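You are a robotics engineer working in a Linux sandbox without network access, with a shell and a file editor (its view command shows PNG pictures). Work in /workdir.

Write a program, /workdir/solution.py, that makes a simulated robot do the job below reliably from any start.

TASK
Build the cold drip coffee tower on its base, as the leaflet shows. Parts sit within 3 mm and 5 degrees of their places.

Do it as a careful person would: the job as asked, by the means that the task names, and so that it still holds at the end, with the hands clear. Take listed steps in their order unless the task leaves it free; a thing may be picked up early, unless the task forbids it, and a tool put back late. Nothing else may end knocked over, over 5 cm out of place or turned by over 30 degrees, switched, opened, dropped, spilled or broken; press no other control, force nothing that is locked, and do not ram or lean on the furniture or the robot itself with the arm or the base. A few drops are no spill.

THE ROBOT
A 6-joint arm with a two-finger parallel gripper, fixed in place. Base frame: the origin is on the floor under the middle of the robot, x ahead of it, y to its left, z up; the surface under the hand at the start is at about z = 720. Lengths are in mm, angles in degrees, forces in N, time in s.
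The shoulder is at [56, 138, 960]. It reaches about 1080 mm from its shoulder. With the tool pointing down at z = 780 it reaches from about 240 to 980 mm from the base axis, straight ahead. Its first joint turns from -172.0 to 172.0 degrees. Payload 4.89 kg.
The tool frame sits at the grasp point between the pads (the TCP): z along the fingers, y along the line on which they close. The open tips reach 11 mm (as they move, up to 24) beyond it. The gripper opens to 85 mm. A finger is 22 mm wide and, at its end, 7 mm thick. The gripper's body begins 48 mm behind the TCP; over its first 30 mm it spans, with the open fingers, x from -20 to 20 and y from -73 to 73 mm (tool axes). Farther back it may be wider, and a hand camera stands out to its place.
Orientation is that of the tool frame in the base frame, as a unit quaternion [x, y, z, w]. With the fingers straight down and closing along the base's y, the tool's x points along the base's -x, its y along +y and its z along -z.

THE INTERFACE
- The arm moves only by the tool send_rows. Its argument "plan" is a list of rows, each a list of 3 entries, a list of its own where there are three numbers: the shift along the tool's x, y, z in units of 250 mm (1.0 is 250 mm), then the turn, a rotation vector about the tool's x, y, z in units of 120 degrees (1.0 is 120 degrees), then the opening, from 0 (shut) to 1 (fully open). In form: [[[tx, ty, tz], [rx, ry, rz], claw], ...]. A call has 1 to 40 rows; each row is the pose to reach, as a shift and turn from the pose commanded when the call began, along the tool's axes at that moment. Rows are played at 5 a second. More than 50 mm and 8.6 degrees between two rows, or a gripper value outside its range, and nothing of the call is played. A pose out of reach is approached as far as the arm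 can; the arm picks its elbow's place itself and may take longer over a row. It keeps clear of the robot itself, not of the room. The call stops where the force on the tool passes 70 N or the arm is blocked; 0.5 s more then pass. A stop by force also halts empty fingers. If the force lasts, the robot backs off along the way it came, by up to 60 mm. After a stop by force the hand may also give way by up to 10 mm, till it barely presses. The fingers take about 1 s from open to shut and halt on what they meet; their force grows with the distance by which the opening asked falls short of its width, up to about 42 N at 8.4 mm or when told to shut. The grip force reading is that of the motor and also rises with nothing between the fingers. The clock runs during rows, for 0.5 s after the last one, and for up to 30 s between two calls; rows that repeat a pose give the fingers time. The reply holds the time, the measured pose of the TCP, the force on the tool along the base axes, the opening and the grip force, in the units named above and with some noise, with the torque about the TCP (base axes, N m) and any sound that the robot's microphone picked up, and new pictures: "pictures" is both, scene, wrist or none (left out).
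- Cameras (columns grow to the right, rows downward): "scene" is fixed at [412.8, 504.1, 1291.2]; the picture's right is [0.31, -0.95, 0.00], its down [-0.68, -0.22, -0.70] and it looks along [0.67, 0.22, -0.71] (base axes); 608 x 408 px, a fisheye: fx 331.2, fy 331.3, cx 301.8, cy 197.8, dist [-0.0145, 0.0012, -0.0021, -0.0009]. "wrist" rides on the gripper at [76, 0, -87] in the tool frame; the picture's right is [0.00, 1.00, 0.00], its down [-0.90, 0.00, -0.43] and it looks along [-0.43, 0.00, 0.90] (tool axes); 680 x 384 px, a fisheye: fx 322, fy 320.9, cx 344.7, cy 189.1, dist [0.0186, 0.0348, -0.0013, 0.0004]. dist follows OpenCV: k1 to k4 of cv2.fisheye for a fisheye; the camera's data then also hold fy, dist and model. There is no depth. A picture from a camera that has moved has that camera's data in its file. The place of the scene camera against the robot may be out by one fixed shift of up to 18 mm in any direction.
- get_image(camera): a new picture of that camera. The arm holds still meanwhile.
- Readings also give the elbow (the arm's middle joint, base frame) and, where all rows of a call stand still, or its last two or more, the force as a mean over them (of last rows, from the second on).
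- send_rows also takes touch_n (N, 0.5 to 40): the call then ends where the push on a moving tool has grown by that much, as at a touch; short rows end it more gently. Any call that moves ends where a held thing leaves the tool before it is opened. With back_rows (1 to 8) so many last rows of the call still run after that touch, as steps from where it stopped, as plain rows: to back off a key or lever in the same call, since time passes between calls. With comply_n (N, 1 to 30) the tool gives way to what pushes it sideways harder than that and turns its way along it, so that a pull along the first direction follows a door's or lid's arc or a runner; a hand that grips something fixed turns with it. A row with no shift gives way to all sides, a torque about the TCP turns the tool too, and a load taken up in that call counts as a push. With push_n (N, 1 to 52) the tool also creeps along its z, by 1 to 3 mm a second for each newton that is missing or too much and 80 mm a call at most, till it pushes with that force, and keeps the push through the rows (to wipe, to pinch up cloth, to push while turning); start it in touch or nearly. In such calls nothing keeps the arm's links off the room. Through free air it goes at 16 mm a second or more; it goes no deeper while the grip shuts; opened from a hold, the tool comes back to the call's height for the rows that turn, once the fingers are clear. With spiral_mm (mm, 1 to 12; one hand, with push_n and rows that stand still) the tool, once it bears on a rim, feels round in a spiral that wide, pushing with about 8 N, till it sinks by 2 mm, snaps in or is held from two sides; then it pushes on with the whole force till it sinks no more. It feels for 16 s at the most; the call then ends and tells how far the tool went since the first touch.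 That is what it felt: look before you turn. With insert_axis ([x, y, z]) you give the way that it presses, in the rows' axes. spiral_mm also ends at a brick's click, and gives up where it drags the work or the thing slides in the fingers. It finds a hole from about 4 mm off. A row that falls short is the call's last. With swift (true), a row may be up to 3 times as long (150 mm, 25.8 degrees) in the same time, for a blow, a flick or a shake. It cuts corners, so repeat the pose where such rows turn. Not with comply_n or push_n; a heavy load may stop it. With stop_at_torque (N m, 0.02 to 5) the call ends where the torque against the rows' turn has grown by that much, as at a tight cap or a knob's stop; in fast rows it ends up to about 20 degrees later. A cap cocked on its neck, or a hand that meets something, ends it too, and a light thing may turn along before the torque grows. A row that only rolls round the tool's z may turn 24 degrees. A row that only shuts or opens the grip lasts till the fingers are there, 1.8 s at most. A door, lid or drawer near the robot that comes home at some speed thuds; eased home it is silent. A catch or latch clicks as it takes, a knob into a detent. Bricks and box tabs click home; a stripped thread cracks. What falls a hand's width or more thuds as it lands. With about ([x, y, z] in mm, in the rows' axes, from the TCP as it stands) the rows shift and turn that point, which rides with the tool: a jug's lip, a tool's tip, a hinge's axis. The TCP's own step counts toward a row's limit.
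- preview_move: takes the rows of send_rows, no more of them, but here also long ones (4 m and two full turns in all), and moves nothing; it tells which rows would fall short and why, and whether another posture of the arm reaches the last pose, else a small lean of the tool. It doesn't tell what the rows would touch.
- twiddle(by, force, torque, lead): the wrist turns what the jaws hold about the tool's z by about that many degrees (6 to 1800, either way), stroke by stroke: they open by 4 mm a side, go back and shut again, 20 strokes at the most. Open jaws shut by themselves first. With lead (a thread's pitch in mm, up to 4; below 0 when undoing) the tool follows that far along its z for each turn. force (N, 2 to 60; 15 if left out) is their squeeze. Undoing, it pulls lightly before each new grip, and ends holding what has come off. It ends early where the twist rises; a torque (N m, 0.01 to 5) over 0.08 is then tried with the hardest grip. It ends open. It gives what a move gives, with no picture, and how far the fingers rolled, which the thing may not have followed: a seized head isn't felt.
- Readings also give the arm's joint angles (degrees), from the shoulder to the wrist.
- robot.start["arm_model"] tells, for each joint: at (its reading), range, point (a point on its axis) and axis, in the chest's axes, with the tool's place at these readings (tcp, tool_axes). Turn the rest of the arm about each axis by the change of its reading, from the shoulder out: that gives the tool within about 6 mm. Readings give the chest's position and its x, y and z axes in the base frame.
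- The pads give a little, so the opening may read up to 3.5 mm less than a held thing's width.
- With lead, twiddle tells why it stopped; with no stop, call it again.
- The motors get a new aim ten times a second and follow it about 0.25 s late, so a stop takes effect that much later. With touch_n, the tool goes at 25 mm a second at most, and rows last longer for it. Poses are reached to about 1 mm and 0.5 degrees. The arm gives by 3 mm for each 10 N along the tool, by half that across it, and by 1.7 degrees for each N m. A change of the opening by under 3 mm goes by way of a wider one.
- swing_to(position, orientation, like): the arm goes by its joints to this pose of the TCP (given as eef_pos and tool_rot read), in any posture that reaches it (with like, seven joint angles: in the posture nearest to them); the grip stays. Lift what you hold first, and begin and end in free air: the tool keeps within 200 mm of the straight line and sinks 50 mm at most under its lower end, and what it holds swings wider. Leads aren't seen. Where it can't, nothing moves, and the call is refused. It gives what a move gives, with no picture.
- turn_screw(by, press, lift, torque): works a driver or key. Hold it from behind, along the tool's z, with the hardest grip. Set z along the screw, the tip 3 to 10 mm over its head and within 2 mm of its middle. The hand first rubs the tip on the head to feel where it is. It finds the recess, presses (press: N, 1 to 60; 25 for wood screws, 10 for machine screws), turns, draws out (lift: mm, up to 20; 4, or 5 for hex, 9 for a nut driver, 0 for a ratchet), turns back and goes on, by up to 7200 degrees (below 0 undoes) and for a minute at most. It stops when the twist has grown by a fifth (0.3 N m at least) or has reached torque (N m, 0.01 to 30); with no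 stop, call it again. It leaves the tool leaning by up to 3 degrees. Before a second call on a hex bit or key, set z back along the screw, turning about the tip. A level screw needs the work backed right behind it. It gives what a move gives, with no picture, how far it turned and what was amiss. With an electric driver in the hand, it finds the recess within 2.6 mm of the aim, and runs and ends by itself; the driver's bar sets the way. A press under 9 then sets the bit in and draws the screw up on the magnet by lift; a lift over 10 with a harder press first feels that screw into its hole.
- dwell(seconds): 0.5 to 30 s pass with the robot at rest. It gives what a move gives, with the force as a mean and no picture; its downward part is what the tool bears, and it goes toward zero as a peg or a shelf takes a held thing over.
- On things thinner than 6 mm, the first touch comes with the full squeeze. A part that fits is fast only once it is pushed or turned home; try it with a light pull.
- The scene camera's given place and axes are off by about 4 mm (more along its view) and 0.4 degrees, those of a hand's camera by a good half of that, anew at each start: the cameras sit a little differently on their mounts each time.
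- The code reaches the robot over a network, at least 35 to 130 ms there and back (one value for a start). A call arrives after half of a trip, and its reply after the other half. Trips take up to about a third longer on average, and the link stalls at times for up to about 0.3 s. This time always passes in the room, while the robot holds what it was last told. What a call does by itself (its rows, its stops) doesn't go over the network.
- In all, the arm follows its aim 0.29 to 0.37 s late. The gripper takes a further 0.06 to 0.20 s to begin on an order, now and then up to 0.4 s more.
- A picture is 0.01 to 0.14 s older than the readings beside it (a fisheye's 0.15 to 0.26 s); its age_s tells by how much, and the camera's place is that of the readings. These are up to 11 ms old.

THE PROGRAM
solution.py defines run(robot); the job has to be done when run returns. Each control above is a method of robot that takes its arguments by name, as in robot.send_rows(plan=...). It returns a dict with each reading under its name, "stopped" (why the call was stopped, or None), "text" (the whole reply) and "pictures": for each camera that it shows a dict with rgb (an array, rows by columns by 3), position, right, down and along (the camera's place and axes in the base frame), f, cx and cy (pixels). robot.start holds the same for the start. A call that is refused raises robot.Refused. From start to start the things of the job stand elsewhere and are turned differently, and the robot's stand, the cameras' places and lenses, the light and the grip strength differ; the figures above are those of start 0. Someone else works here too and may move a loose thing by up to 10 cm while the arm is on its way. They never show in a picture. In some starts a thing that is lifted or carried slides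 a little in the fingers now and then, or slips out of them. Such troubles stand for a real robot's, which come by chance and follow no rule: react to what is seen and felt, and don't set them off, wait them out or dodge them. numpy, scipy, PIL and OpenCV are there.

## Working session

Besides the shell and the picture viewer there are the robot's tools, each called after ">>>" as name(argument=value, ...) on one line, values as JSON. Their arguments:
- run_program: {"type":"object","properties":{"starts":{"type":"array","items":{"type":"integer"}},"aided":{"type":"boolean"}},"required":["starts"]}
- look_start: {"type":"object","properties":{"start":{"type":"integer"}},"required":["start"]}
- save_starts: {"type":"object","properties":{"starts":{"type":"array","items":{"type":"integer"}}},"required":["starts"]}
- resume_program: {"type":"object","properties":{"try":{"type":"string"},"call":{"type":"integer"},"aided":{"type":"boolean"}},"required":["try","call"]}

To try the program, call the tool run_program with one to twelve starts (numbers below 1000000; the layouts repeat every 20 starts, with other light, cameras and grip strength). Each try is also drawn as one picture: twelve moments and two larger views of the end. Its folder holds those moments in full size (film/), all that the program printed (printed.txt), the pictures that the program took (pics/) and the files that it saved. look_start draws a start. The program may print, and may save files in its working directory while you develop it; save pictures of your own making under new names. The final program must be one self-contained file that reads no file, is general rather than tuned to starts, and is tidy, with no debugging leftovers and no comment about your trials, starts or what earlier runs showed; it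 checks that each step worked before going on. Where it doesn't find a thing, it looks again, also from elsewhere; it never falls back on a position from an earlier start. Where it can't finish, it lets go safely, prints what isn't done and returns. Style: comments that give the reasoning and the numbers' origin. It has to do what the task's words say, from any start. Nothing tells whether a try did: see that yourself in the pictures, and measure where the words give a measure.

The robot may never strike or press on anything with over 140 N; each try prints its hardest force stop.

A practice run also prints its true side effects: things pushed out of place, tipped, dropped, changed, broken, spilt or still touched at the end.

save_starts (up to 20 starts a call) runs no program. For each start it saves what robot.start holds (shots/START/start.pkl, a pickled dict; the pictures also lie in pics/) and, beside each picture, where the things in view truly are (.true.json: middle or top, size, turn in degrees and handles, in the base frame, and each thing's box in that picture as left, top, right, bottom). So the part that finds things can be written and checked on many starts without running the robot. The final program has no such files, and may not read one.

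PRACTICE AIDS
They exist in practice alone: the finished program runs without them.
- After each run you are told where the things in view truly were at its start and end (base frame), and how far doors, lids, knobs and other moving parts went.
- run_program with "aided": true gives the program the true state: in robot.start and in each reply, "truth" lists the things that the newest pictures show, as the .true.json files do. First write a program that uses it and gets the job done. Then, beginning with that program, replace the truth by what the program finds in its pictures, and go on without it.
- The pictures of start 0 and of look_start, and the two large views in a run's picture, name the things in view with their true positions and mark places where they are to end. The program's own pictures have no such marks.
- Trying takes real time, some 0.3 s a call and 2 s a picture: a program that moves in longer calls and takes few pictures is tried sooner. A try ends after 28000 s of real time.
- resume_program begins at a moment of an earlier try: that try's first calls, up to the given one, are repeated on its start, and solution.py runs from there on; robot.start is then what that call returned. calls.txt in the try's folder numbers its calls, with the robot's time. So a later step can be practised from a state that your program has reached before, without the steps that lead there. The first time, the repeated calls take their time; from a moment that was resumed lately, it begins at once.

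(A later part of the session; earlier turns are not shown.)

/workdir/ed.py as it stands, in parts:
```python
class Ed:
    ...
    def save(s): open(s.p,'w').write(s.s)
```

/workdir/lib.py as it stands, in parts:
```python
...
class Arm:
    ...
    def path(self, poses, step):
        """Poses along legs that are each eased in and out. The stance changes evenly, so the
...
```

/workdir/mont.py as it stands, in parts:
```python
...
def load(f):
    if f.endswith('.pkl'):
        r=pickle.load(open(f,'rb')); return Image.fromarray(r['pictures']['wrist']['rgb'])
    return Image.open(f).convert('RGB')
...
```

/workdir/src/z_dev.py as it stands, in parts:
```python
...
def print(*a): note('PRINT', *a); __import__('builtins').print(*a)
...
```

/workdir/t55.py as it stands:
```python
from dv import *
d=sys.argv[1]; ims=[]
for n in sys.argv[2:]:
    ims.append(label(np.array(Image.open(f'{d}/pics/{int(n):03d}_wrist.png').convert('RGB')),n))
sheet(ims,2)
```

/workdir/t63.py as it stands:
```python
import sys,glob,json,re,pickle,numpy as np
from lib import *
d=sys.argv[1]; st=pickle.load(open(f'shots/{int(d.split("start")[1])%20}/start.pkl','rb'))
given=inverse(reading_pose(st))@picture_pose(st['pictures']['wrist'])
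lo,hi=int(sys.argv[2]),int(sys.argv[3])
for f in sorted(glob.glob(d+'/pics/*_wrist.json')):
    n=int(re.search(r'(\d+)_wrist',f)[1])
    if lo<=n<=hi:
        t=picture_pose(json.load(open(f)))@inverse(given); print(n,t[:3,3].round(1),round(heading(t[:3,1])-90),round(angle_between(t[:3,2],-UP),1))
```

```bash
cd /workdir && grep -v '# DEV$' src/b_parts.py | sed -n 120,186p; grep -n "^def follow" -A32 src/c_vision.py | grep -v '# DEV$'; grep -n "^def refine" -A36 src/c_vision.py| grep -v '# DEV$'
```

```text
        return ((gap < grow) & (last > first)).any(1)


class Thing:
    """A shape and where it is believed to be."""

    def __init__(self, shape, place):
        self.shape, self.pose = shape, place

    def middle(self):
        return apply(self.pose, self.shape.middle())

    def hull(self):
        return apply(self.pose, self.shape.hull())

    def distance(self, points):
        return self.shape.distance(apply(inverse(self.pose), points))

    def hides(self, eye, points):
        local = inverse(self.pose)
        return self.shape.hides(apply(local, eye), apply(local, points), 1.5)


# The kit's sizes, measured in close wrist pictures and by touch.
CORNERS = [(50, 40), (-50, 40), (-50, -40), (50, -40)]  # pins of the base, holes of a deck
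BASE_TOP, RECESS_FLOOR, RACK_TOP, RAIL_TOP = 21, 14, 10, 12
RACK_SLOTS = [(x, y) for y in (-105.5, -53.5, -1.5, 50.5) for x in (-26, 26)]
RACK_SOCKET = (0, 104.5)

BASE = Shape('base').board((73.8, 63.85), 0, BASE_TOP).fill(0, 19, half=(75, 65)).ring(29.7, BASE_TOP - 0.3)
DECK = Shape('deck').board((62.5, 52.5), 0, 10).ring(17.4, 10)
for corner in CORNERS:
    BASE.pin(BASE_TOP, 35, *corner)
    DECK.ring(4.65, 10, *corner)
GLASS = (Shape('catch glass', clear=True).rod(28.5, 0, 66)
         .ring(28.4, 65.6).ring(25.9, 66).ring(25.6, 5.3).ring(28.2, 0.3))
GLASS_FLOOR = Shape('floor of the catch glass').ring(25.6, 5.3)
CORK = Shape('cork ring').rod(29.3, 7, 14.7).fill(0, 7, 25).ring(29.3, 14.7).ring(11, 14.7).ring(29.4, 7)
CHAMBER = (Shape('coffee chamber', clear=True).rod(26, 14, 76).rod(16.4, 0, 13.9).ring(16.2, 0.2)
           .ring(26.1, 75.5).ring(23.35, 76).ring(22.65, 49.2).ring(26, 15))
SPREADER = Shape('drip spreader').fill(0, 3, 21.8).rod(4.8, 3, 39.2).ring(21.8, 3).ring(4.2, 39.2).ring(4.75, 3)
RESERVOIR = (Shape('reservoir', clear=True).rod(31, 12.5, 74).rod(16.4, 0, 12.4).ring(16.2, 0.2)
             .ring(30.8, 74).ring(28.3, 74).ring(28, 17).ring(30.85, 13.7).ring(5.55, 17))
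LID = (Shape('lid').fill(0, 6.2, 27.3).fill(6.2, 10.1, 32).rod(9, 10.1, 26.5)
       .ring(32, 6.2).ring(32, 10.1).ring(8.6, 26.5))
VALVE = (Shape('valve', marks=((black, 68), (brassy, 18)))
         .rod(4.7, 8, 25).rod(9.8, 25, 27.5).rod(2.25, 27.5, 61).rod(7.3, 61, 74)
         .fill(0, 8, 2).ring(9.75, 25).ring(9.6, 27.5).ring(7, 61).ring(7.1, 74))
PALE_POST = Shape('pale post', marks=((golden, 105),)).rod(8.3, 0, 88).ring(8.3, 0).ring(8.3, 88).pin(88, 112)
DARK_POST = Shape('dark post', marks=((golden, 107),)).rod(8.3, 0, 100).ring(8.3, 0).ring(8.3, 100).pin(100, 113)
SOCKET = Shape('valve socket').rod(13.5, RACK_TOP, 33).ring(13.5, 33).ring(5.8, 33)
RACK = Shape('rack').board((45, 127), 0, RACK_TOP)
FULL_RACK = (Shape('rack of posts').board((45, 127), 0, RACK_TOP)
             .ring(13.5, 33, *RACK_SOCKET).ring(5.8, 33, *RACK_SOCKET))
for slot in RACK_SLOTS:  # pale and dark posts alike, to find the rack by
    FULL_RACK.rod(8.3, RACK_TOP, 104, *slot).ring(8.3, RACK_TOP, *slot).pin(110, 122, *slot).ring(3.9, 120, *slot)
    RACK.fill(RACK_TOP, 24, 4, x=slot[0], y=slot[1])
RAILS = Shape('rails').fill(0, RAIL_TOP, half=(135, 4), y=25).fill(0, RAIL_TOP, half=(135, 4), y=-25)
# Our leaflet, the next kit's to its left, and the window sill in the gap; z runs up the sheets.
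LEAFLETS = (Shape('leaflets', clear=True).fill(0, 320, half=(210, 40), y=40)
            .fill(0, 320, half=(215, 40), x=-615, y=40).fill(0, 320, half=(100, 10), x=-305, y=80)
            .line((-210, 0, 1), (210, 0, 1), 14)
            .line((-210, 0, 0), (-210, 0, 280), 11).line((210, 0, 0), (210, 0, 280), 11))
PUMP = (Shape('pump head', marks=((black, 24),))  # of the next kit, which stands beside the rack
        .rod(12.5, 0, 25).ring(12.5, 24).fill(0, 25, half=(13, 3), x=25)
        .line((13, 3, 21), (35, 3, 21), 8).line((13, -3, 21), (35, -3, 21), 8))
TOWER = Shape('tower').fill(0, 232, half=(62.5, 52.5)).fill(232, 290, 31)  # as it will stand
325:def follow(views, thing, place, frame, small, large, grid):
326-    """Fit a thing that is most likely within the small spread of this place, but may have
327-    been shifted by the large one. Gives the agreement and the pose."""
328-    start = search(views, thing.shape, place, grid, frame, [thing])
329-    fits = [refine(views, thing.shape, place, small, frame, None, [thing]),
330-            refine(views, thing.shape, place, large, frame, start, [thing])]
331-    # A shift must not win merely by hiding the edges that fit worst.
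332-    expected = sum(len(view.edges(thing.shape, fits[0], [thing])[0]) for view in views)
333-    kept, moved = (agreement(views, thing.shape, fit, [thing], None, expected) for fit in fits)
335-    return (moved, fits[1]) if moved > kept + 0.08 else (kept, fits[0])
336-
337-
338-def calibrate(camera, views, things):
339-    """Correct the camera's mount so that level things of known height agree in all the views."""
340-    def places(x):
341-        camera.correct(x[:6] * (3, 3, 4, 0.3, 0.3, 0.3))  # the mount's spread, as specified
342-        return [t.pose @ pose((5 * dx, 5 * dy, 0), turn('z', 3 * yaw))
343-                for t, (dx, dy, yaw) in zip(things, x[6:].reshape(-1, 3))]
344-
345-    def alone(view, thing):
346-        grid = {0: (-15, 15, 1), 1: (-15, 15, 1), 2: (-9, 9, 3)}
347-        start = search([view], thing.shape, thing.pose, grid, None, [thing])
348-        place = refine([view], thing.shape, thing.pose, (5, 5, 4, 0, 0, 1), None, start, [thing])
349-        return sightings([view], thing.shape, place, 2, [thing])
350-
351-    # At first two views may disagree by 12 mm, so each finds the edges by a fit of its own.
352-    x = np.zeros(6 + 3 * len(things))
353-    camera.correct(x[:6])
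354-    found = [[entry for view in views for entry in alone(view, thing)] for thing in things]
355-    for reach in (40, 15, 6, 3, 2, 1.5):
356-        if reach <= 3:
357-            found = [sightings(views, t.shape, place, reach, [t]) for t, place in zip(things, places(x))]
278:def refine(views, shape, place, spread, frame=None, start=None, apart_from=()):
279-    """Pull a pose onto the edges, beginning at the change `start` (as in nudged). spread says
280-    how far the pose may be out, along and about the axes of the frame, by default its own."""
281-    frame = place if frame is None else frame
282-    free = np.flatnonzero(spread)
283-    scale = np.diag(spread)[free]
284-
285-    def fitted(x):
286-        # Light and background shift an outline by some 0.2 mm in or out; that is no sign of depth.
287-        swell = 1 + x[-1] * 0.2 / shape.girth()
288-        return nudged(place, x[:-1] @ scale, frame) @ np.diag([swell, swell, 1, 1])
289-
290-    x = np.append(np.zeros(len(free)) if start is None else start[free] / np.take(spread, free), 0)
291-    for reach in (3, 2, 1.5):
292-        found = sightings(views, shape, nudged(place, x[:-1] @ scale, frame), reach, apart_from)
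293-        x = settle(lambda x: misfit(found, fitted(x)), x, reach, 40)
294-    return nudged(place, x[:-1] @ scale, frame)
295-
296-
297-def agreement(views, shape, place, apart_from=(), moves=None, expected=0):
298-    """How well (at most 1) the pictures' edges follow the shape's at this place; with moves
299-    (base frame), after each of these instead, and with some slack for a coarse grid.
300-    If fewer points than expected show, the missing ones count as not found."""
301-    places = place[None] if moves is None else moves @ place
302-    total, count = np.zeros(len(places)), 0
303-    for view in views:
304-        points, normals = view.edges(shape, place, apart_from)
305-        if len(points):
306-            pixels = view.project(points @ places[:, :3, :3].transpose(0, 2, 1) + places[:, None, :3, 3])
307-            field = view.directions if moves is None else cv2.GaussianBlur(view.directions, (0, 0), 1.2)
308-            seen, wanted = sample(field, pixels), (normals[:, 0] + 1j * normals[:, 1]) ** 2
309-            total += seen[..., 0] @ wanted.real + seen[..., 1] @ wanted.imag
310-            count += len(points)
311-    total /= max(count, expected) + 10  # a few points in sight prove little
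312-    return total[0] if moves is None else total
313-
314-
```

```bash
cd /workdir && python3 t63.py runs/024_start183 560 720; python3 t63.py runs/024_start168 520 900
```

```text
566 [777.2  82.5 979.6] -114 0.2
569 [778.   84.7 980.1] -4 0.2
572 [775.1  84.6 979.4] -254 0.1
577 [787.2  34.8 890.6] -118 0.1
580 [786.9  36.1 890.1] -8 0.1
583 [785.6  36.4 890.1] -258 0.2
586 [788.8  34.1 863.7] -15 0.1
589 [794.6  32.8 863.8] -15 0.1
591 [795.1  32.5 783.9] -15 0.1
598 [792.2  31.8 979.8] -118 0.4
601 [794.5  31.6 979.8] -8 0.3
605 [791.5  32.4 980.1] -258 0.2
609 [786.7  35.2 890.4] -118 0.1
612 [787.8  36.1 890.4] -8 0.3
615 [785.   36.9 889.6] -258 0.0
618 [788.6  34.5 864. ] -15 0.1
620 [793.9  33.8 783.6] -15 0.1
627 [792.6  31.3 980.6] -118 0.3
630 [793.5  32.7 980.7] -8 0.1
634 [791.7  32.2 980.3] -258 0.2
638 [787.4  34.  890.8] -118 0.2
641 [787.8  36.  890.8] -8 0.2
644 [786.2  34.7 890. ] -258 0.1
647 [787.7  34.7 863.2] -15 0.1
650 [794.3  33.3 863.6] -15 0.1
652 [792.9  32.8 784. ] -15 0.1
659 [793.6  30.  980.6] -118 0.1
663 [794.4  33.2 980.3] -8 0.2
666 [792.   33.3 980.8] -258 0.2
670 [787.5  34.  890.3] -118 0.1
673 [788.9  35.4 890.4] -8 0.2
676 [786.4  36.8 890.6] -258 0.1
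679 [788.1  34.4 863.8] -15 0.1
682 [793.6  33.2 863.3] -15 0.1
684 [794.4  35.4 783.3] -15 0.1
691 [792.9  31.1 980.2] -118 0.3
695 [792.9  33.2 979.7] -8 0.1
698 [791.2  32.8 980.4] -258 0.2
702 [787.5  34.7 890.3] -118 0.2
705 [787.3  36.1 889.7] -8 0.2
708 [784.9  36.2 890.9] -258 0.3
711 [788.5  34.8 863.4] -15 0.2
714 [795.   32.6 863.3] -15 0.2
717 [806.2  35.1 863.5] -15 0.2
720 [795.   32.3 864.1] -15 0.3
520 [623.  338.9 902.1] 19 0.2
523 [622.9 340.6 902.1] -231 0.1
527 [644.1 362.9 855.7] -45 0.2
529 [643.9 361.7 776.8] -45 0.2
536 [ 376.7  228.3 1017. ] -51 0.3
539 [445.2 327.9 992.2] -51 0.2
546 [ 445.8  329.1 1048.5] -50 0.3
549 [ 423.5  307.8 1049.3] 58 0.2
552 [491.7 100.2 890.2] 0 0.3
554 [491.2 100.9 822.4] 0 0.3
561 [ 510.5  225.7 1057.7] 30 0.0
564 [ 423.4  308.3 1035.3] 30 0.0
570 [ 421.   307.5 1091.4] 30 0.1
574 [ 419.5  307.2 1091.6] -79 0.3
578 [201.4 411.2 841.7] -205 0.1
580 [201.2 411.2 764.2] -205 0.1
587 [111.  368.6 772.2] -250 0.6
595 [ 71.6 351.4 850.2] -160 44.9
598 [ 72.6 353.  771.1] -160 43.1
606 [340.  545.1 875.4] 45 48.0
609 [337.7 545.3 852.5] 46 48.7
615 [352.7 557.7 979.2] -60 0.3
618 [355.1 558.1 980. ] 50 0.2
621 [353.7 560.8 979.7] -200 0.3
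626 [523.2  -5.1 997.3] 0 10.0
629 [ 438.6  270.  1056.2] 36 10.0
632 [238.2 426.6 997. ] 68 10.0
635 [473.8 628.8 995.4] 57 9.9
638 [671.7 440.2 996.1] 36 10.1
641 [787.5 192.7 997. ] 15 10.2
644 [808.2 -82.4 996.7] -6 10.0
647 [ 513.3 -100.3  997.5] -12 10.0
650 [484.7 185.4 997.5] 24 10.0
653 [323.3 380.6 995. ] 56 10.0
656 [596.9 530.1 996.5] 45 10.0
659 [748.6 303.2 994.9] 24 10.2
663 [812.5  33.9 997.4] 3 9.9
666 [ 776.1 -235.7  997.4] -18 10.1
669 [515.7  93.9 995.5] 12 9.9
672 [ 372.8  341.6 1056.6] 48 10.1
675 [144.5 456.3 996.7] 80 10.1
678 [334.  701.9 996.2] 69 10.1
681 [566.9 556.4 997.3] 48 10.1
684 [732.8 337.9 997.2] 27 10.0
687 [809.5  74.1 996.2] 6 10.0
```

```bash
cd /workdir && python3 t55.py runs/024_start183 577 580 589 591 && cp v/a.png v/b.png && python3 t55.py runs/024_start168 606 609 615 618 621 675 && python3 -c "
from PIL import Image
import numpy as np
Image.fromarray(np.vstack([np.array(Image.open(f)) for f in ('v/b.png','v/a.png')])).save('v/a.png')"
```

```text
(no output)
```

View /workdir/v/a.png

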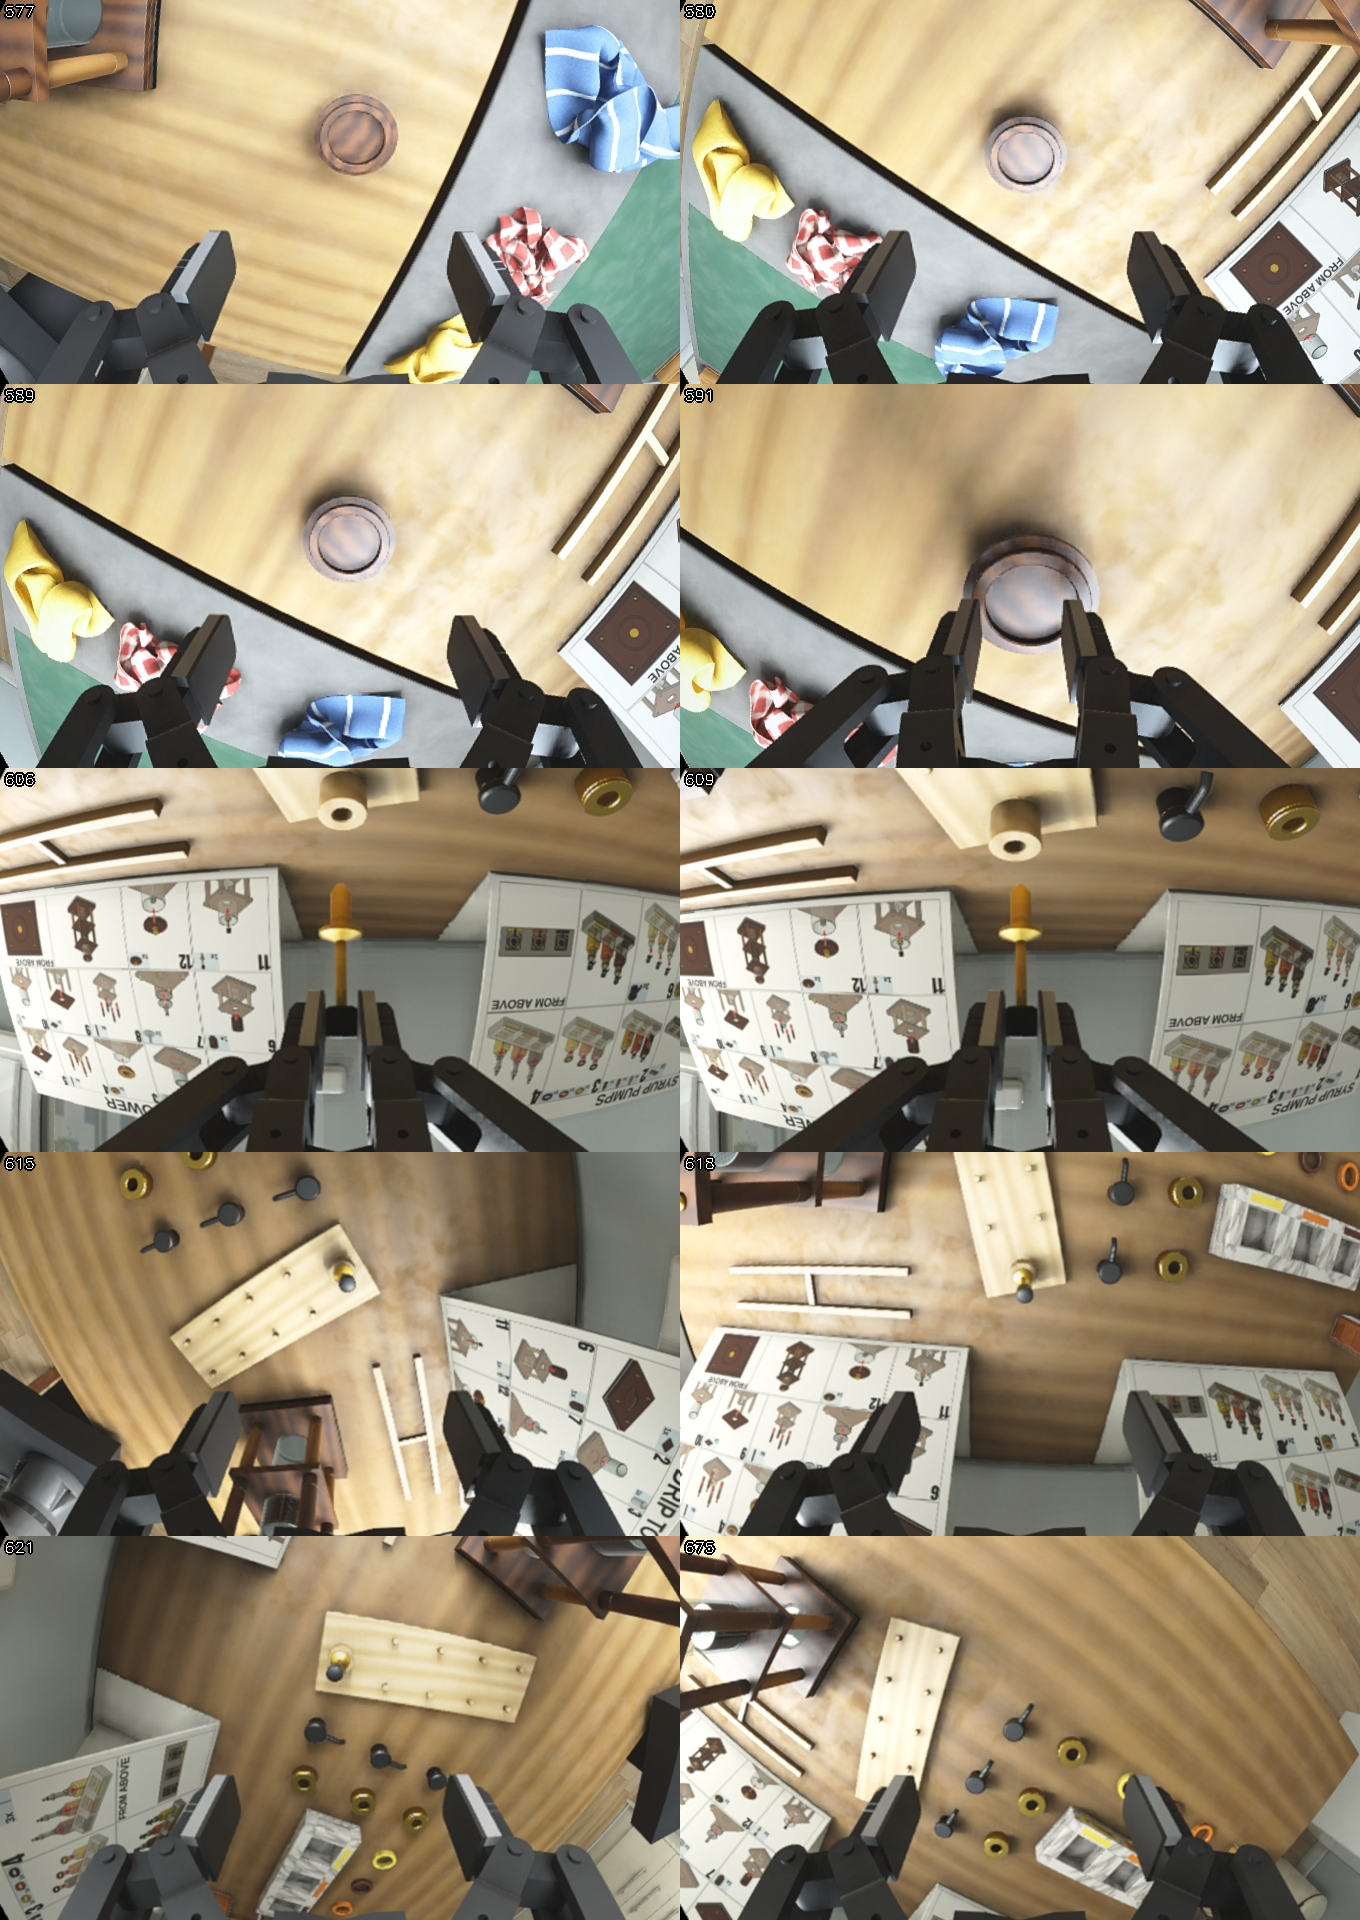

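```bash
cd /workdir && cat > t64.py <<'E'
from lib import *
import glob,pickle,os,sys
np.set_printoptions(suppress=True,precision=2,linewidth=200)
rows=[]
for f in sorted(glob.glob('runs/0*/state16.pkl')):
    d=os.path.dirname(f); s=pickle.load(open(f,'rb')); T={}
    if len(sys.argv)>1 and d[5:8]<sys.argv[1]: continue
    for v in sorted(glob.glob(d+'/v*.pkl'))[-22:]:
        for t in pickle.load(open(v,'rb')).get('truth') or []:
            T[t['name']+('2' if t['name']=='holed deck' and t['centre'][2]>900 else '')]=np.array(t['centre'])
    if 'tower base' not in T or 'holed deck2' not in T: continue
    B=[p[:2,3] for n,p in s['built']]; b=T['tower base'][:2]
    rows.append(np.r_[B[0]-b,B[14]-B[0],T['holed deck2'][:2]-b,B[15]-B[0],T['water reservoir'][:2]-b,T['drip valve'][:2]-b if T.get('drip valve',[0,0,0])[2]>900 else [np.nan]*2]); print(d,rows[-1],b)
R=np.array(rows); print('rms',np.sqrt(np.nanmean(R**2,0)))
for a,c in (2,4),(6,8):
    x,y=R[:,a:a+2].ravel(),R[:,c:c+2].ravel(); k=x@y/(x@x); print('slope',k,'before',y.std(),'after',(y-k*x).std())
E
python3 t64.py; sed -n 20,64p src/d_arm.py | tail -22; grep -n "def tip_reach" -A8 src/*.py; sed -n 1,119p src/b_parts.py
```

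```text
runs/013_start60 [ 0.28 -0.03 -0.52  0.53  0.    0.   -0.2   1.55  0.    1.     nan   nan] [628. 375.]
runs/013_start61 [0.25 0.07 0.23 0.13 0.   0.   0.63 0.04 1.   0.    nan  nan] [541. 278.]
runs/013_start62 [ 0.38  0.44  0.06 -0.21  0.    0.    0.62 -0.5   1.    0.     nan   nan] [532. 341.]
runs/013_start63 [-0.46 -0.26  0.11  0.01  0.   -1.   -0.45 -0.38 -1.    0.     nan   nan] [645. 252.]
runs/013_start64 [ 0.07 -0.03  0.07 -0.09  0.    0.    0.2  -0.25  0.    0.     nan   nan] [558. 256.]
runs/013_start66 [ 0.65 -0.6  -0.35 -0.68  0.   -1.    0.36  0.03  1.   -1.     nan   nan] [442. 223.]
runs/013_start67 [ 0.42 -0.36 -0.29 -0.75  0.   -1.   -0.64 -0.72 -1.   -1.     nan   nan] [536. 288.]
runs/014_start68 [-0.33  0.01  0.41 -0.26  0.    0.    1.22  0.21  1.    0.     nan   nan] [420. 309.]
runs/014_start69 [ 0.03  0.84  0.93 -0.28  1.    0.    0.73 -1.08  1.    0.     nan   nan] [577. 294.]
runs/014_start70 [-0.17  0.16 -0.26  0.4   0.    0.   -0.39 -0.02  0.    0.     nan   nan] [464. 304.]
runs/014_start72 [ 0.09 -0.    0.05  0.41  0.    0.   -0.65  0.3  -1.    0.     nan   nan] [518.  76.]
runs/014_start73 [-0.27  0.03 -0.67 -0.98 -1.   -1.   -0.43 -1.54 -1.   -1.     nan   nan] [489. 274.]
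runs/016_start79 [-0.33 -0.08 -0.01  0.51  0.    0.   -0.38 -0.07 -1.    0.     nan   nan] [636. 227.]
runs/018_start85 [ 0.23 -0.15  0.49 -0.36  1.   -1.    0.43 -0.93  1.   -1.     nan   nan] [633. 156.]
runs/018_start88 [-0.18  0.37 -0.24 -0.21  0.    0.   -0.2   0.06  0.    0.     nan   nan] [420. 309.]
runs/018_start90 [-0.05 -0.09  0.7   0.08  1.    0.    1.68  0.02  1.    0.     nan   nan] [464. 304.]
runs/018_start91 [-0.05 -0.54 -0.54 -0.54  0.   -1.    0.28 -0.69  0.   -1.     nan   nan] [627. 356.]
runs/018_start93 [-0.18 -0.47  0.05 -0.81  0.   -1.   -0.44  0.41 -1.    0.     nan   nan] [489. 274.]
runs/018_start94 [-0.42 -0.41 -0.79  0.46 -1.    0.   -0.19  1.1  -1.    1.     nan   nan] [685. 314.]
runs/019_start83 [-0.39 -0.13 -0.85  0.19 -1.    0.   -0.87  0.52 -1.    0.     nan   nan] [645. 252.]
runs/019_start86 [ 0.09 -0.34  1.22  0.09  1.    0.    1.64  0.35  2.    0.     nan   nan] [442. 223.]
runs/019_start89 [ 0.41  0.62 -0.24 -0.29  0.    0.    0.18 -1.4   0.   -1.     nan   nan] [577. 294.]
runs/019_start90 [-0.27 -0.04  0.18 -0.08  0.    0.   -0.26 -0.49 -1.   -1.     nan   nan] [464. 304.]
runs/019_start92 [ 0.05  0.23 -1.07  0.66 -1.    1.   -1.92  1.21 -2.    2.   -2.    1.  ] [518.  76.]
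runs/020_start101 [ 0.41  0.27 -0.18 -0.51  0.    0.   -1.18 -0.4   0.    0.     nan   nan] [541. 278.]
runs/020_start102 [ 0.13  0.01 -1.42  0.04 -1.    0.   -0.89  0.14 -1.    0.     nan   nan] [532. 341.]
runs/020_start103 [-0.39 -0.23 -0.18 -0.04 -1.    0.   -0.7   0.41 -1.    0.     nan   nan] [645. 252.]
runs/020_start96 [ 0.38  0.61 -0.7   0.32  0.    1.   -0.56  0.86  0.    1.     nan   nan] [720. 321.]
runs/020_start97 [0.25 0.   0.75 0.11 1.   0.   0.76 0.31 1.   1.    nan  nan] [735. 283.]
runs/020_start98 [ 0.14  0.47  0.45  0.6   1.    1.   -0.29 -0.16  0.    0.     nan   nan] [629. 247.]
runs/020_start99 [-0.1  -0.27 -0.04  0.11  0.    0.    0.01 -0.04  0.   -1.     nan   nan] [636. 227.]
runs/022_start112 [ 0.06  0.12 -0.68  0.42  0.    1.    0.07 -0.12  0.    0.     nan   nan] [518.  76.]
runs/022_start116 [ 0.28  0.29 -0.35  0.13  0.    0.    0.1   0.38  0.    1.     nan   nan] [720. 321.]
runs/022_start117 [ 0.25  0.17 -0.4  -0.7   0.   -1.   -0.01 -0.33  1.    0.     nan   nan] [735. 283.]
runs/022_start118 [0.44 0.56 0.02 1.07 0.   1.   0.87 0.54 1.   1.    nan  nan] [629. 247.]
runs/022_start119 [-0.03  0.27 -0.86 -0.08 -1.    0.   -0.68  0.3  -1.    0.     nan   nan] [636. 227.]
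rms [0.29 0.34 0.58 0.46 0.6  0.6  0.75 0.66 0.91 0.71 2.   1.  ]
slope 0.930766233125545 before 0.5983516452371671 after 0.3532492285715877
slope 0.9504895100356545 before 0.8160239345315767 after 0.46753230939808577
        return heading(out) - np.degrees(np.arcsin(OFFSET / max(np.hypot(*out[:2]), OFFSET)))

    def links(self, tool, spare=0):
        """Points along wrist and forearm in the start's posture; None where that can't reach
        with so many mm to spare."""
        wrist, left = apply(tool, (0, 0, -HAND)), turn('z', self.plane(tool))[:, 1]
        back = np.cross(left, tool[:3, 2])
        bend = wrist + WRIST * unit(back)
        span = bend - OFFSET * left - self.shoulder
        length = np.linalg.norm(span)
        # Keep off the stretched and the folded elbow, the wrist's singularity and the roll's stop.
        if (not 190 + spare < length < UPPER_ARM + FOREARM - 8 - spare or np.linalg.norm(back) < 0.35 + spare / 200
                or np.hypot(*(wrist - self.shoulder)[:2]) < 230 + spare
                or angle_between(back, tool[:3, 0]) > 166 - spare / 2):
            return None
        along = (UPPER_ARM ** 2 - FOREARM ** 2 + length ** 2) / (2 * length)
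        elbow = along * unit(span) + np.sqrt(UPPER_ARM ** 2 - along ** 2) * np.cross(unit(span), left)
        if np.linalg.norm((elbow + OFFSET * left)[:2] - MAST) < 118 + spare:
            return None
        joints = [apply(tool, (0, 0, 45 - HAND)), wrist, bend, self.shoulder + span, self.shoulder + elbow]
        return np.vstack([np.linspace(a, b, n) for a, b, n in zip(joints, joints[1:], (2, 3, 4, 9))])

src/c_vision.py:5:def tip_reach(width):
src/c_vision.py-6-    """How far the fingertips stand beyond the TCP (measured by touching the table)."""
src/c_vision.py-7-    return np.interp(width, [0, 10, 25, 40, 55, 70, 85], [23.8, 24.2, 23.8, 22.5, 19.8, 16.1, 11.1])
src/c_vision.py-8-
src/c_vision.py-9-
src/c_vision.py-10-def reading_pose(reply):
src/c_vision.py-11-    return pose(reply['eef_pos'], Rotation.from_quat(reply['tool_rot']).as_matrix())
src/c_vision.py-12-
src/c_vision.py-13-


# ---------------------------------------------------------------- shapes

def black(image):
    red, _, blue = cv2.split(image)
    return (red < 1.5 * blue + 5) & (red < 150)  # even in the shade, wood is twice as red as blue


def brassy(image):
    red, _, blue = cv2.split(image)
    return red > 1.5 * blue + 10


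def golden(image):
    """A brass pin is at least 0.1 yellower than the wood round it, even in the glare."""
    _, green, blue = cv2.split(image)
    yellow = (green - blue) / (green + 10)
    return np.clip((yellow - cv2.GaussianBlur(yellow, (0, 0), 6)) / 0.1, 0.3, 1)  # 0.3: it may be hidden


class Shape:
    """A thing as the camera and the hand meet it: its edges, and the solids that it fills."""

    def __init__(self, name, clear=False, marks=()):
        self.name, self.clear = name, clear  # clear: of glass, so it hides nothing behind it
        self.marks = marks  # colours at heights on its axis, where the outline alone would mislead
        self.points, self.tangents = np.zeros((0, 3)), np.zeros((0, 3))
        self.walls = []
        self.solids = np.zeros((0, 7))  # x, y, half length, half width, radius, bottom, top

    def trace(self, points, tangents):
        self.points = np.vstack([self.points, points])
        self.tangents = np.vstack([self.tangents, tangents])
        return self

    def line(self, start, end, count):
        way = np.subtract(end, start)
        return self.trace(start + way * np.linspace(0.06, 0.94, count)[:, None], np.tile(unit(way), (count, 1)))

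    def ring(self, radius, z, x=0, y=0):
        count = int(8 + 1.5 * radius)
        a = np.arange(count) * 2 * np.pi / count
        return self.trace(np.c_[x + radius * np.cos(a), y + radius * np.sin(a), np.full(count, z)],
                          np.c_[-np.sin(a), np.cos(a), np.zeros(count)])

    def fill(self, bottom, top, radius=0, half=(0, 0), x=0, y=0):
        self.solids = np.vstack([self.solids, (x, y, *half, radius, bottom, top)])
        return self

    def rod(self, radius, bottom, top, x=0, y=0):
        """An upright cylinder; the sides of its outline depend on where it is seen from."""
        self.walls.append((x, y, radius, bottom, top))
        return self.fill(bottom, top, radius, x=x, y=y)

    def pin(self, bottom, top, x=0, y=0):
        """A brass pin with a small chamfer."""
        return self.rod(3.9, bottom, top - 1.5, x, y).ring(2.9, top, x, y).fill(top - 1.5, top, 2.9, x=x, y=y)

    def board(self, half, bottom, top):
        corners = np.array([(half[0] * a, half[1] * b, top) for a, b in ((1, 1), (-1, 1), (-1, -1), (1, -1))])
        for start, end in zip(corners, np.roll(corners, -1, 0)):
            self.line(start, end, 16)
        return self.fill(bottom, top, half=half)

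    def edges(self, eye):
        """Points on the edges that show from the eye, and their tangents (all in the own frame)."""
        points, tangents = [self.points], [self.tangents]
        for x, y, radius, bottom, top in self.walls:
            towards = eye[:2] - (x, y)
            if np.hypot(*towards) > radius + 0.15 * abs(eye[2] - top):  # else seen end on
                z = np.linspace(bottom, top, int(4 + (top - bottom) / 6))[1:-1]
                for side in (1, -1):
                    a = np.arctan2(*towards[::-1]) + side * np.arccos(radius / np.hypot(*towards))
                    points.append(np.c_[np.tile((x + radius * np.cos(a), y + radius * np.sin(a)), (len(z), 1)), z])
                    tangents.append(np.tile(UP, (len(z), 1)))
        points, tangents = np.vstack(points), np.vstack(tangents)
        showing = ~self.hides(eye, points, -0.3)
        if self.clear and angle_between(eye - self.middle(), UP) < 60:
            showing |= points[:, 2] >= self.solids[0, 5]  # from above, all of its body shows through
        return points[showing], tangents[showing]

    def girth(self):
        """How far the thing reaches out from its axis."""
        return np.hypot(*self.points[:, :2].T).max()

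    def height(self):
        return self.solids[:, 6].max()

    def middle(self):
        return self.height() / 2 * UP

    def hull(self):
        """Points round the top and the bottom of each solid."""
        a = np.arange(12) * np.pi / 6
        spokes = np.c_[np.cos(a), np.sin(a)]
        return np.array([(*((x, y) + radius * s + np.clip(2 * s, -1, 1) * (hx, hy)), z)
                         for x, y, hx, hy, radius, *levels in self.solids for z in levels for s in spokes])

    def beside(self, flat):
        """Signed distance from each solid's footprint; flat is points x solids x 2."""
        d = np.abs(flat - self.solids[:, :2]) - self.solids[:, 2:4]
        return np.linalg.norm(np.maximum(d, 0), axis=-1) + np.minimum(d.max(-1), 0) - self.solids[:, 4]

    def distance(self, points):
        """Signed distance of points (own frame) from the nearest solid."""
        flat = self.beside(points[:, None, :2])
        tall = np.maximum(self.solids[:, 5] - points[:, 2:], points[:, 2:] - self.solids[:, 6])
        outside = np.hypot(np.maximum(flat, 0), np.maximum(tall, 0))
        return (outside + np.minimum(np.maximum(flat, tall), 0)).min(1)

    def hides(self, eye, points, grow):
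        """Which sight lines pass through the solids, these grown by so many mm."""
        start, way = points[:, None], (eye - points)[:, None] + 1e-9
        levels = [(self.solids[:, k] + g - start[..., 2]) / way[..., 2] for k, g in ((5, -grow), (6, grow))]
        first, last = np.clip(np.minimum(*levels), 0, 1), np.clip(np.maximum(*levels), 0, 1)
        nearest = ((self.solids[:, :2] - start[..., :2]) * way[..., :2]).sum(-1) / (way[..., :2] ** 2).sum(-1)
        gap = np.min([self.beside(start[..., :2] + way[..., :2] * t[..., None])
                      for t in (first, np.clip(nearest, first, last), last)], 0)
```

```bash
cd /workdir && (OMP_NUM_THREADS=1 timeout 550 python3 replay.py 024_start183 592 src_v8 > o0.txt 2>&1 &) ; (OMP_NUM_THREADS=1 timeout 550 python3 replay.py 024_start168 622 src_v8 > o1.txt 2>&1 &) ; cat ed.py dv.py resume.py inject.sh; grep -n "clearings(\|flat(" src/e_task.py; sed -n 150,235p src/c_vision.py | grep -v '# DEV$'
```

```text
class Ed:
    def __init__(s,p): s.p=p; s.s=open(p).read()
    def rep(s,a,b):
        assert s.s.count(a)>=1,a
        s.s=s.s.replace(a,b); return s
    def sub(s,a,b,new):
        i=s.s.index(a); j=s.s.index(b,i); s.s=s.s[:i]+new+s.s[j:]; return s
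    def save(s): open(s.p,'w').write(s.s)
# dev helpers
import pickle,glob,time,sys,cv2,numpy as np
from PIL import Image
np.set_printoptions(suppress=True,precision=2,linewidth=200)
L=lambda f:pickle.load(open(f,'rb'))
def overlay(view,items,centre=None,size=160,zoom=3,rgb=None):
    from lib import apply
    im=np.clip(view.image if rgb is None else rgb,0,255).astype(np.uint8)
    pts=[view.project(apply(p,view.edges(s,p,a)[0])) for s,p,a in items]
    if centre is None:
        allp=np.vstack(pts); centre=(allp.min(0)+allp.max(0))/2 if len(allp) else np.array([340,190])
    M=np.array([[zoom,0,size*zoom/2-centre[0]*zoom],[0,zoom,size*zoom/2-centre[1]*zoom]],float)
    out=cv2.warpAffine(im,M,(int(size*zoom),int(size*zoom)),flags=cv2.INTER_CUBIC)
    for P,col in zip(pts,[(0,255,0),(255,0,255),(0,255,255),(255,0,0)]*5):
        for u in P: cv2.circle(out,tuple(np.round((M[:,:2]@u+M[:,2])*8).astype(int)),7,col,-1,cv2.LINE_AA,3)
    return out
def sheet(ims,cols,out='v/a.png'):
    w=max(i.shape[1] for i in ims);h=max(i.shape[0] for i in ims)
    W=Image.new('RGB',(w*cols,h*((len(ims)+cols-1)//cols)))
    for k,i in enumerate(ims): W.paste(Image.fromarray(i),((k%cols)*w,(k//cols)*h))
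    W.save(out)
def label(im,t):
    cv2.putText(im,t,(4,16),0,0.5,(0,0,0),3); cv2.putText(im,t,(4,16),0,0.5,(255,255,255),1); return im
def shapes():
    import lib
    return {v.name:v for v in vars(lib).values() if isinstance(v,lib.Shape)}
def reply(d,n):
    r=L(f'{d}/v{n:03d}.pkl'); p=r['pictures']['wrist']; p['rgb']=cv2.imdecode(p['rgb'],cv2.IMREAD_COLOR); return r
def camera(d):
    import lib
    return lib.Camera(reply(d,1))
def view(d,n,cam,things=True):
    import lib
    r=reply(d,n); S=shapes()
    th=[lib.Thing(S[a],b) for a,b in r['things']] if things else []
    v=lib.View(cam,r,th); v.r=r; v.th=th; v.n=n; return v
def stream(f):
    out=[]
    with open(f,'rb') as h:
        while True:
            try: out.append(pickle.load(h))
            except EOFError: return out
def own(v,name,place):
    c=[t for t in v.th if t.shape.name==name]
    return [min(c,key=lambda t:np.linalg.norm(t.pose[:3,3]-place[:3,3]))] if c else []
# resume.py runs/NNN_startS step : builds solution.py that continues from that step; prints the call number
import sys,pickle,base64,os
os.system('./build.sh')
b=open(f'{sys.argv[1]}/state{int(sys.argv[2]):02d}.pkl','rb').read()
s=open('solution.py').read().replace('#RESUME',f"import base64; RESUME = pickle.loads(base64.b64decode({base64.b64encode(b)!r}))")
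open('solution.py','w').write(s); print('call',pickle.loads(b)['call'])
#!/bin/sh
./build.sh; sed -i "s/^#INJECT/INJECT = $1/" solution.py; python3 -m py_compile solution.py
32:def flat(shape):
111:    height = min(middle[2] - part.hull()[:, 2].min(), apply(flat(part.shape), along * UP)[2])
801:    def clearings(self, part, upright):
810:        return [Spot(part.shape, pose(point, turn('z', yaw)) @ flat(part.shape)) for point in points for yaw in yaws]
816:        spots += self.clearings(part, standing(self.origin))
830:            for spot in [s for s in self.clearings(other, True) if part.distance(s.pose[None, :3, 3])[0] > 130][:3]:
842:        for spot in islice(filter(roomy, self.clearings(part, False)), 10):
856:            stands = self.clearings(part, True)
        self.views, self.window, self.step, self.spectra, self.shares = views, window, step, {}, {}
        sizes = [cv2.getOptimalDFTSize(int((window[k + 2] - window[k] + 2 * rim) / step)) for k in (0, 1)]
        self.xs, self.ys = (window[k] - rim + step * np.arange(sizes[k]) for k in (0, 1))

    def drawn(self, z):
        """For each view: its picture on the plane, the cells' weights, and its pixels per cell."""
        # The mapping is smooth, so every fourth cell is projected and the rest filled in.
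        coarse = np.stack(np.meshgrid(self.xs[::4], self.ys[::4], z), -1)[:, :, 0]
        cells = np.meshgrid(*(np.arange(len(v), dtype=np.float32) / 4 for v in (self.xs, self.ys)))
        for view in self.views:
            distance = np.linalg.norm(coarse - view.eye[:3, 3], axis=-1, keepdims=True)
            layers = np.dstack([view.project(coarse), view.camera.focal[0] / distance]).astype(np.float32)
            layers = cv2.remap(layers, *cells, cv2.INTER_LINEAR, borderMode=cv2.BORDER_REPLICATE)
            pixels, per_mm = layers[..., :2], layers[..., 2]
            weight = cv2.erode(sample(view.free, pixels), np.ones((3, 3))) * np.minimum(per_mm, 1) ** 2
            yield sample(view.image, pixels), weight, per_mm * self.step

    def blend(self, z, feature):
        """The views' weighted mean of a feature; one distant view alone is weak evidence."""
        total, seen = 0, 0.4
        for image, weight, scale in self.drawn(z):
            total, seen = total + weight * feature(image, scale), seen + weight
        return total / seen

    def spectrum(self, z):
        if z not in self.spectra:
            edges = self.blend(z, lambda image, scale: edge_directions(image, EDGE * np.minimum(scale, 1.5)))
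            self.spectra[z] = fft2(edges)
        return self.spectra[z]

    def share(self, colour, z):
        """How much of a colour the views show on the plane nearest to this height."""
        z = 2 * round(z / 2)
        if (colour, z) not in self.shares:
            self.shares[colour, z] = self.blend(z, lambda image, _: colour(image))
        return self.shares[colour, z]

    def marked(self, shape, place):
        """How well (at most 1) the colours agree with the marks of a shape at this place."""
        marks = [(colour, *apply(place, z * UP)) for colour, z in shape.marks]
        return np.prod([self.share(colour, z)[np.abs(self.ys - y).argmin(), np.abs(self.xs - x).argmin()]
                        for colour, x, y, z in marks])

    def matches(self, shape, rest, yaws, count):
        """The best places, 25 mm apart or more, for a shape that rests in the pose `rest`
        but for a level shift and a turn by one of the yaws."""
        points, tangents = shape.edges(apply(inverse(rest), rest[:3, 3] + 5000 * UP))
        points, tangents = apply(rest, points), tangents @ rest[:3, :3].T
        level = np.abs(tangents[:, 2]) < 0.7
        points, tangents = points[level], tangents[level]
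        heights = np.round(points[:, 2] / 3) * 3  # near heights share a plane
        marks = [(apply(rest, z * UP), colour) for colour, z in shape.marks]
        size = len(self.ys), len(self.xs)
        best, best_yaw = np.full(size, -1, np.float32), np.zeros(size)
        for yaw in yaws:
            cells = (points @ turn('z', yaw).T)[:, :2] / self.step
            phase = -np.exp(2j * np.radians(heading(tangents.T) + yaw))
            total = 0
            for z in np.unique(heights):
                kernel, here = np.zeros(size, np.complex64), heights == z
                for corner in ((0, 0), (0, 1), (1, 0), (1, 1)):
                    cell = np.floor(cells[here]).astype(int) + corner
                    np.add.at(kernel, (cell[:, 1], cell[:, 0]), (1 - np.abs(cells[here] - cell)).prod(1) * phase[here])
                total = total + self.spectrum(z) * np.conj(fft2(kernel))
            score = ifft2(total).real
            for at, colour in marks:
                cell = np.round((turn('z', yaw) @ at)[1::-1] / self.step).astype(int)
                score *= np.roll(self.share(colour, at[2]), -cell, (0, 1))
            best_yaw[score > best] = yaw
            best = np.maximum(best, score)
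        x, y = np.meshgrid(self.xs, self.ys)
        best[(x < self.window[0]) | (y < self.window[1]) | (x > self.window[2]) | (y > self.window[3])] = 0
        places = []
        while len(places) < count and best.max() > 0:
            k = np.unravel_index(best.argmax(), size)
            places.append(pose((x[k], y[k], 0), turn('z', best_yaw[k])) @ rest)
            best[np.hypot(x - x[k], y - y[k]) < 25] = 0
        return places


def nudged(place, change, frame):
    """A pose after a shift and a turn (six numbers) along and about the axes of a frame."""
    return frame @ pose(change[:3], spin(change[3:])) @ inverse(frame) @ place


def edge_pixels(view, pixels, normals, reach):
```

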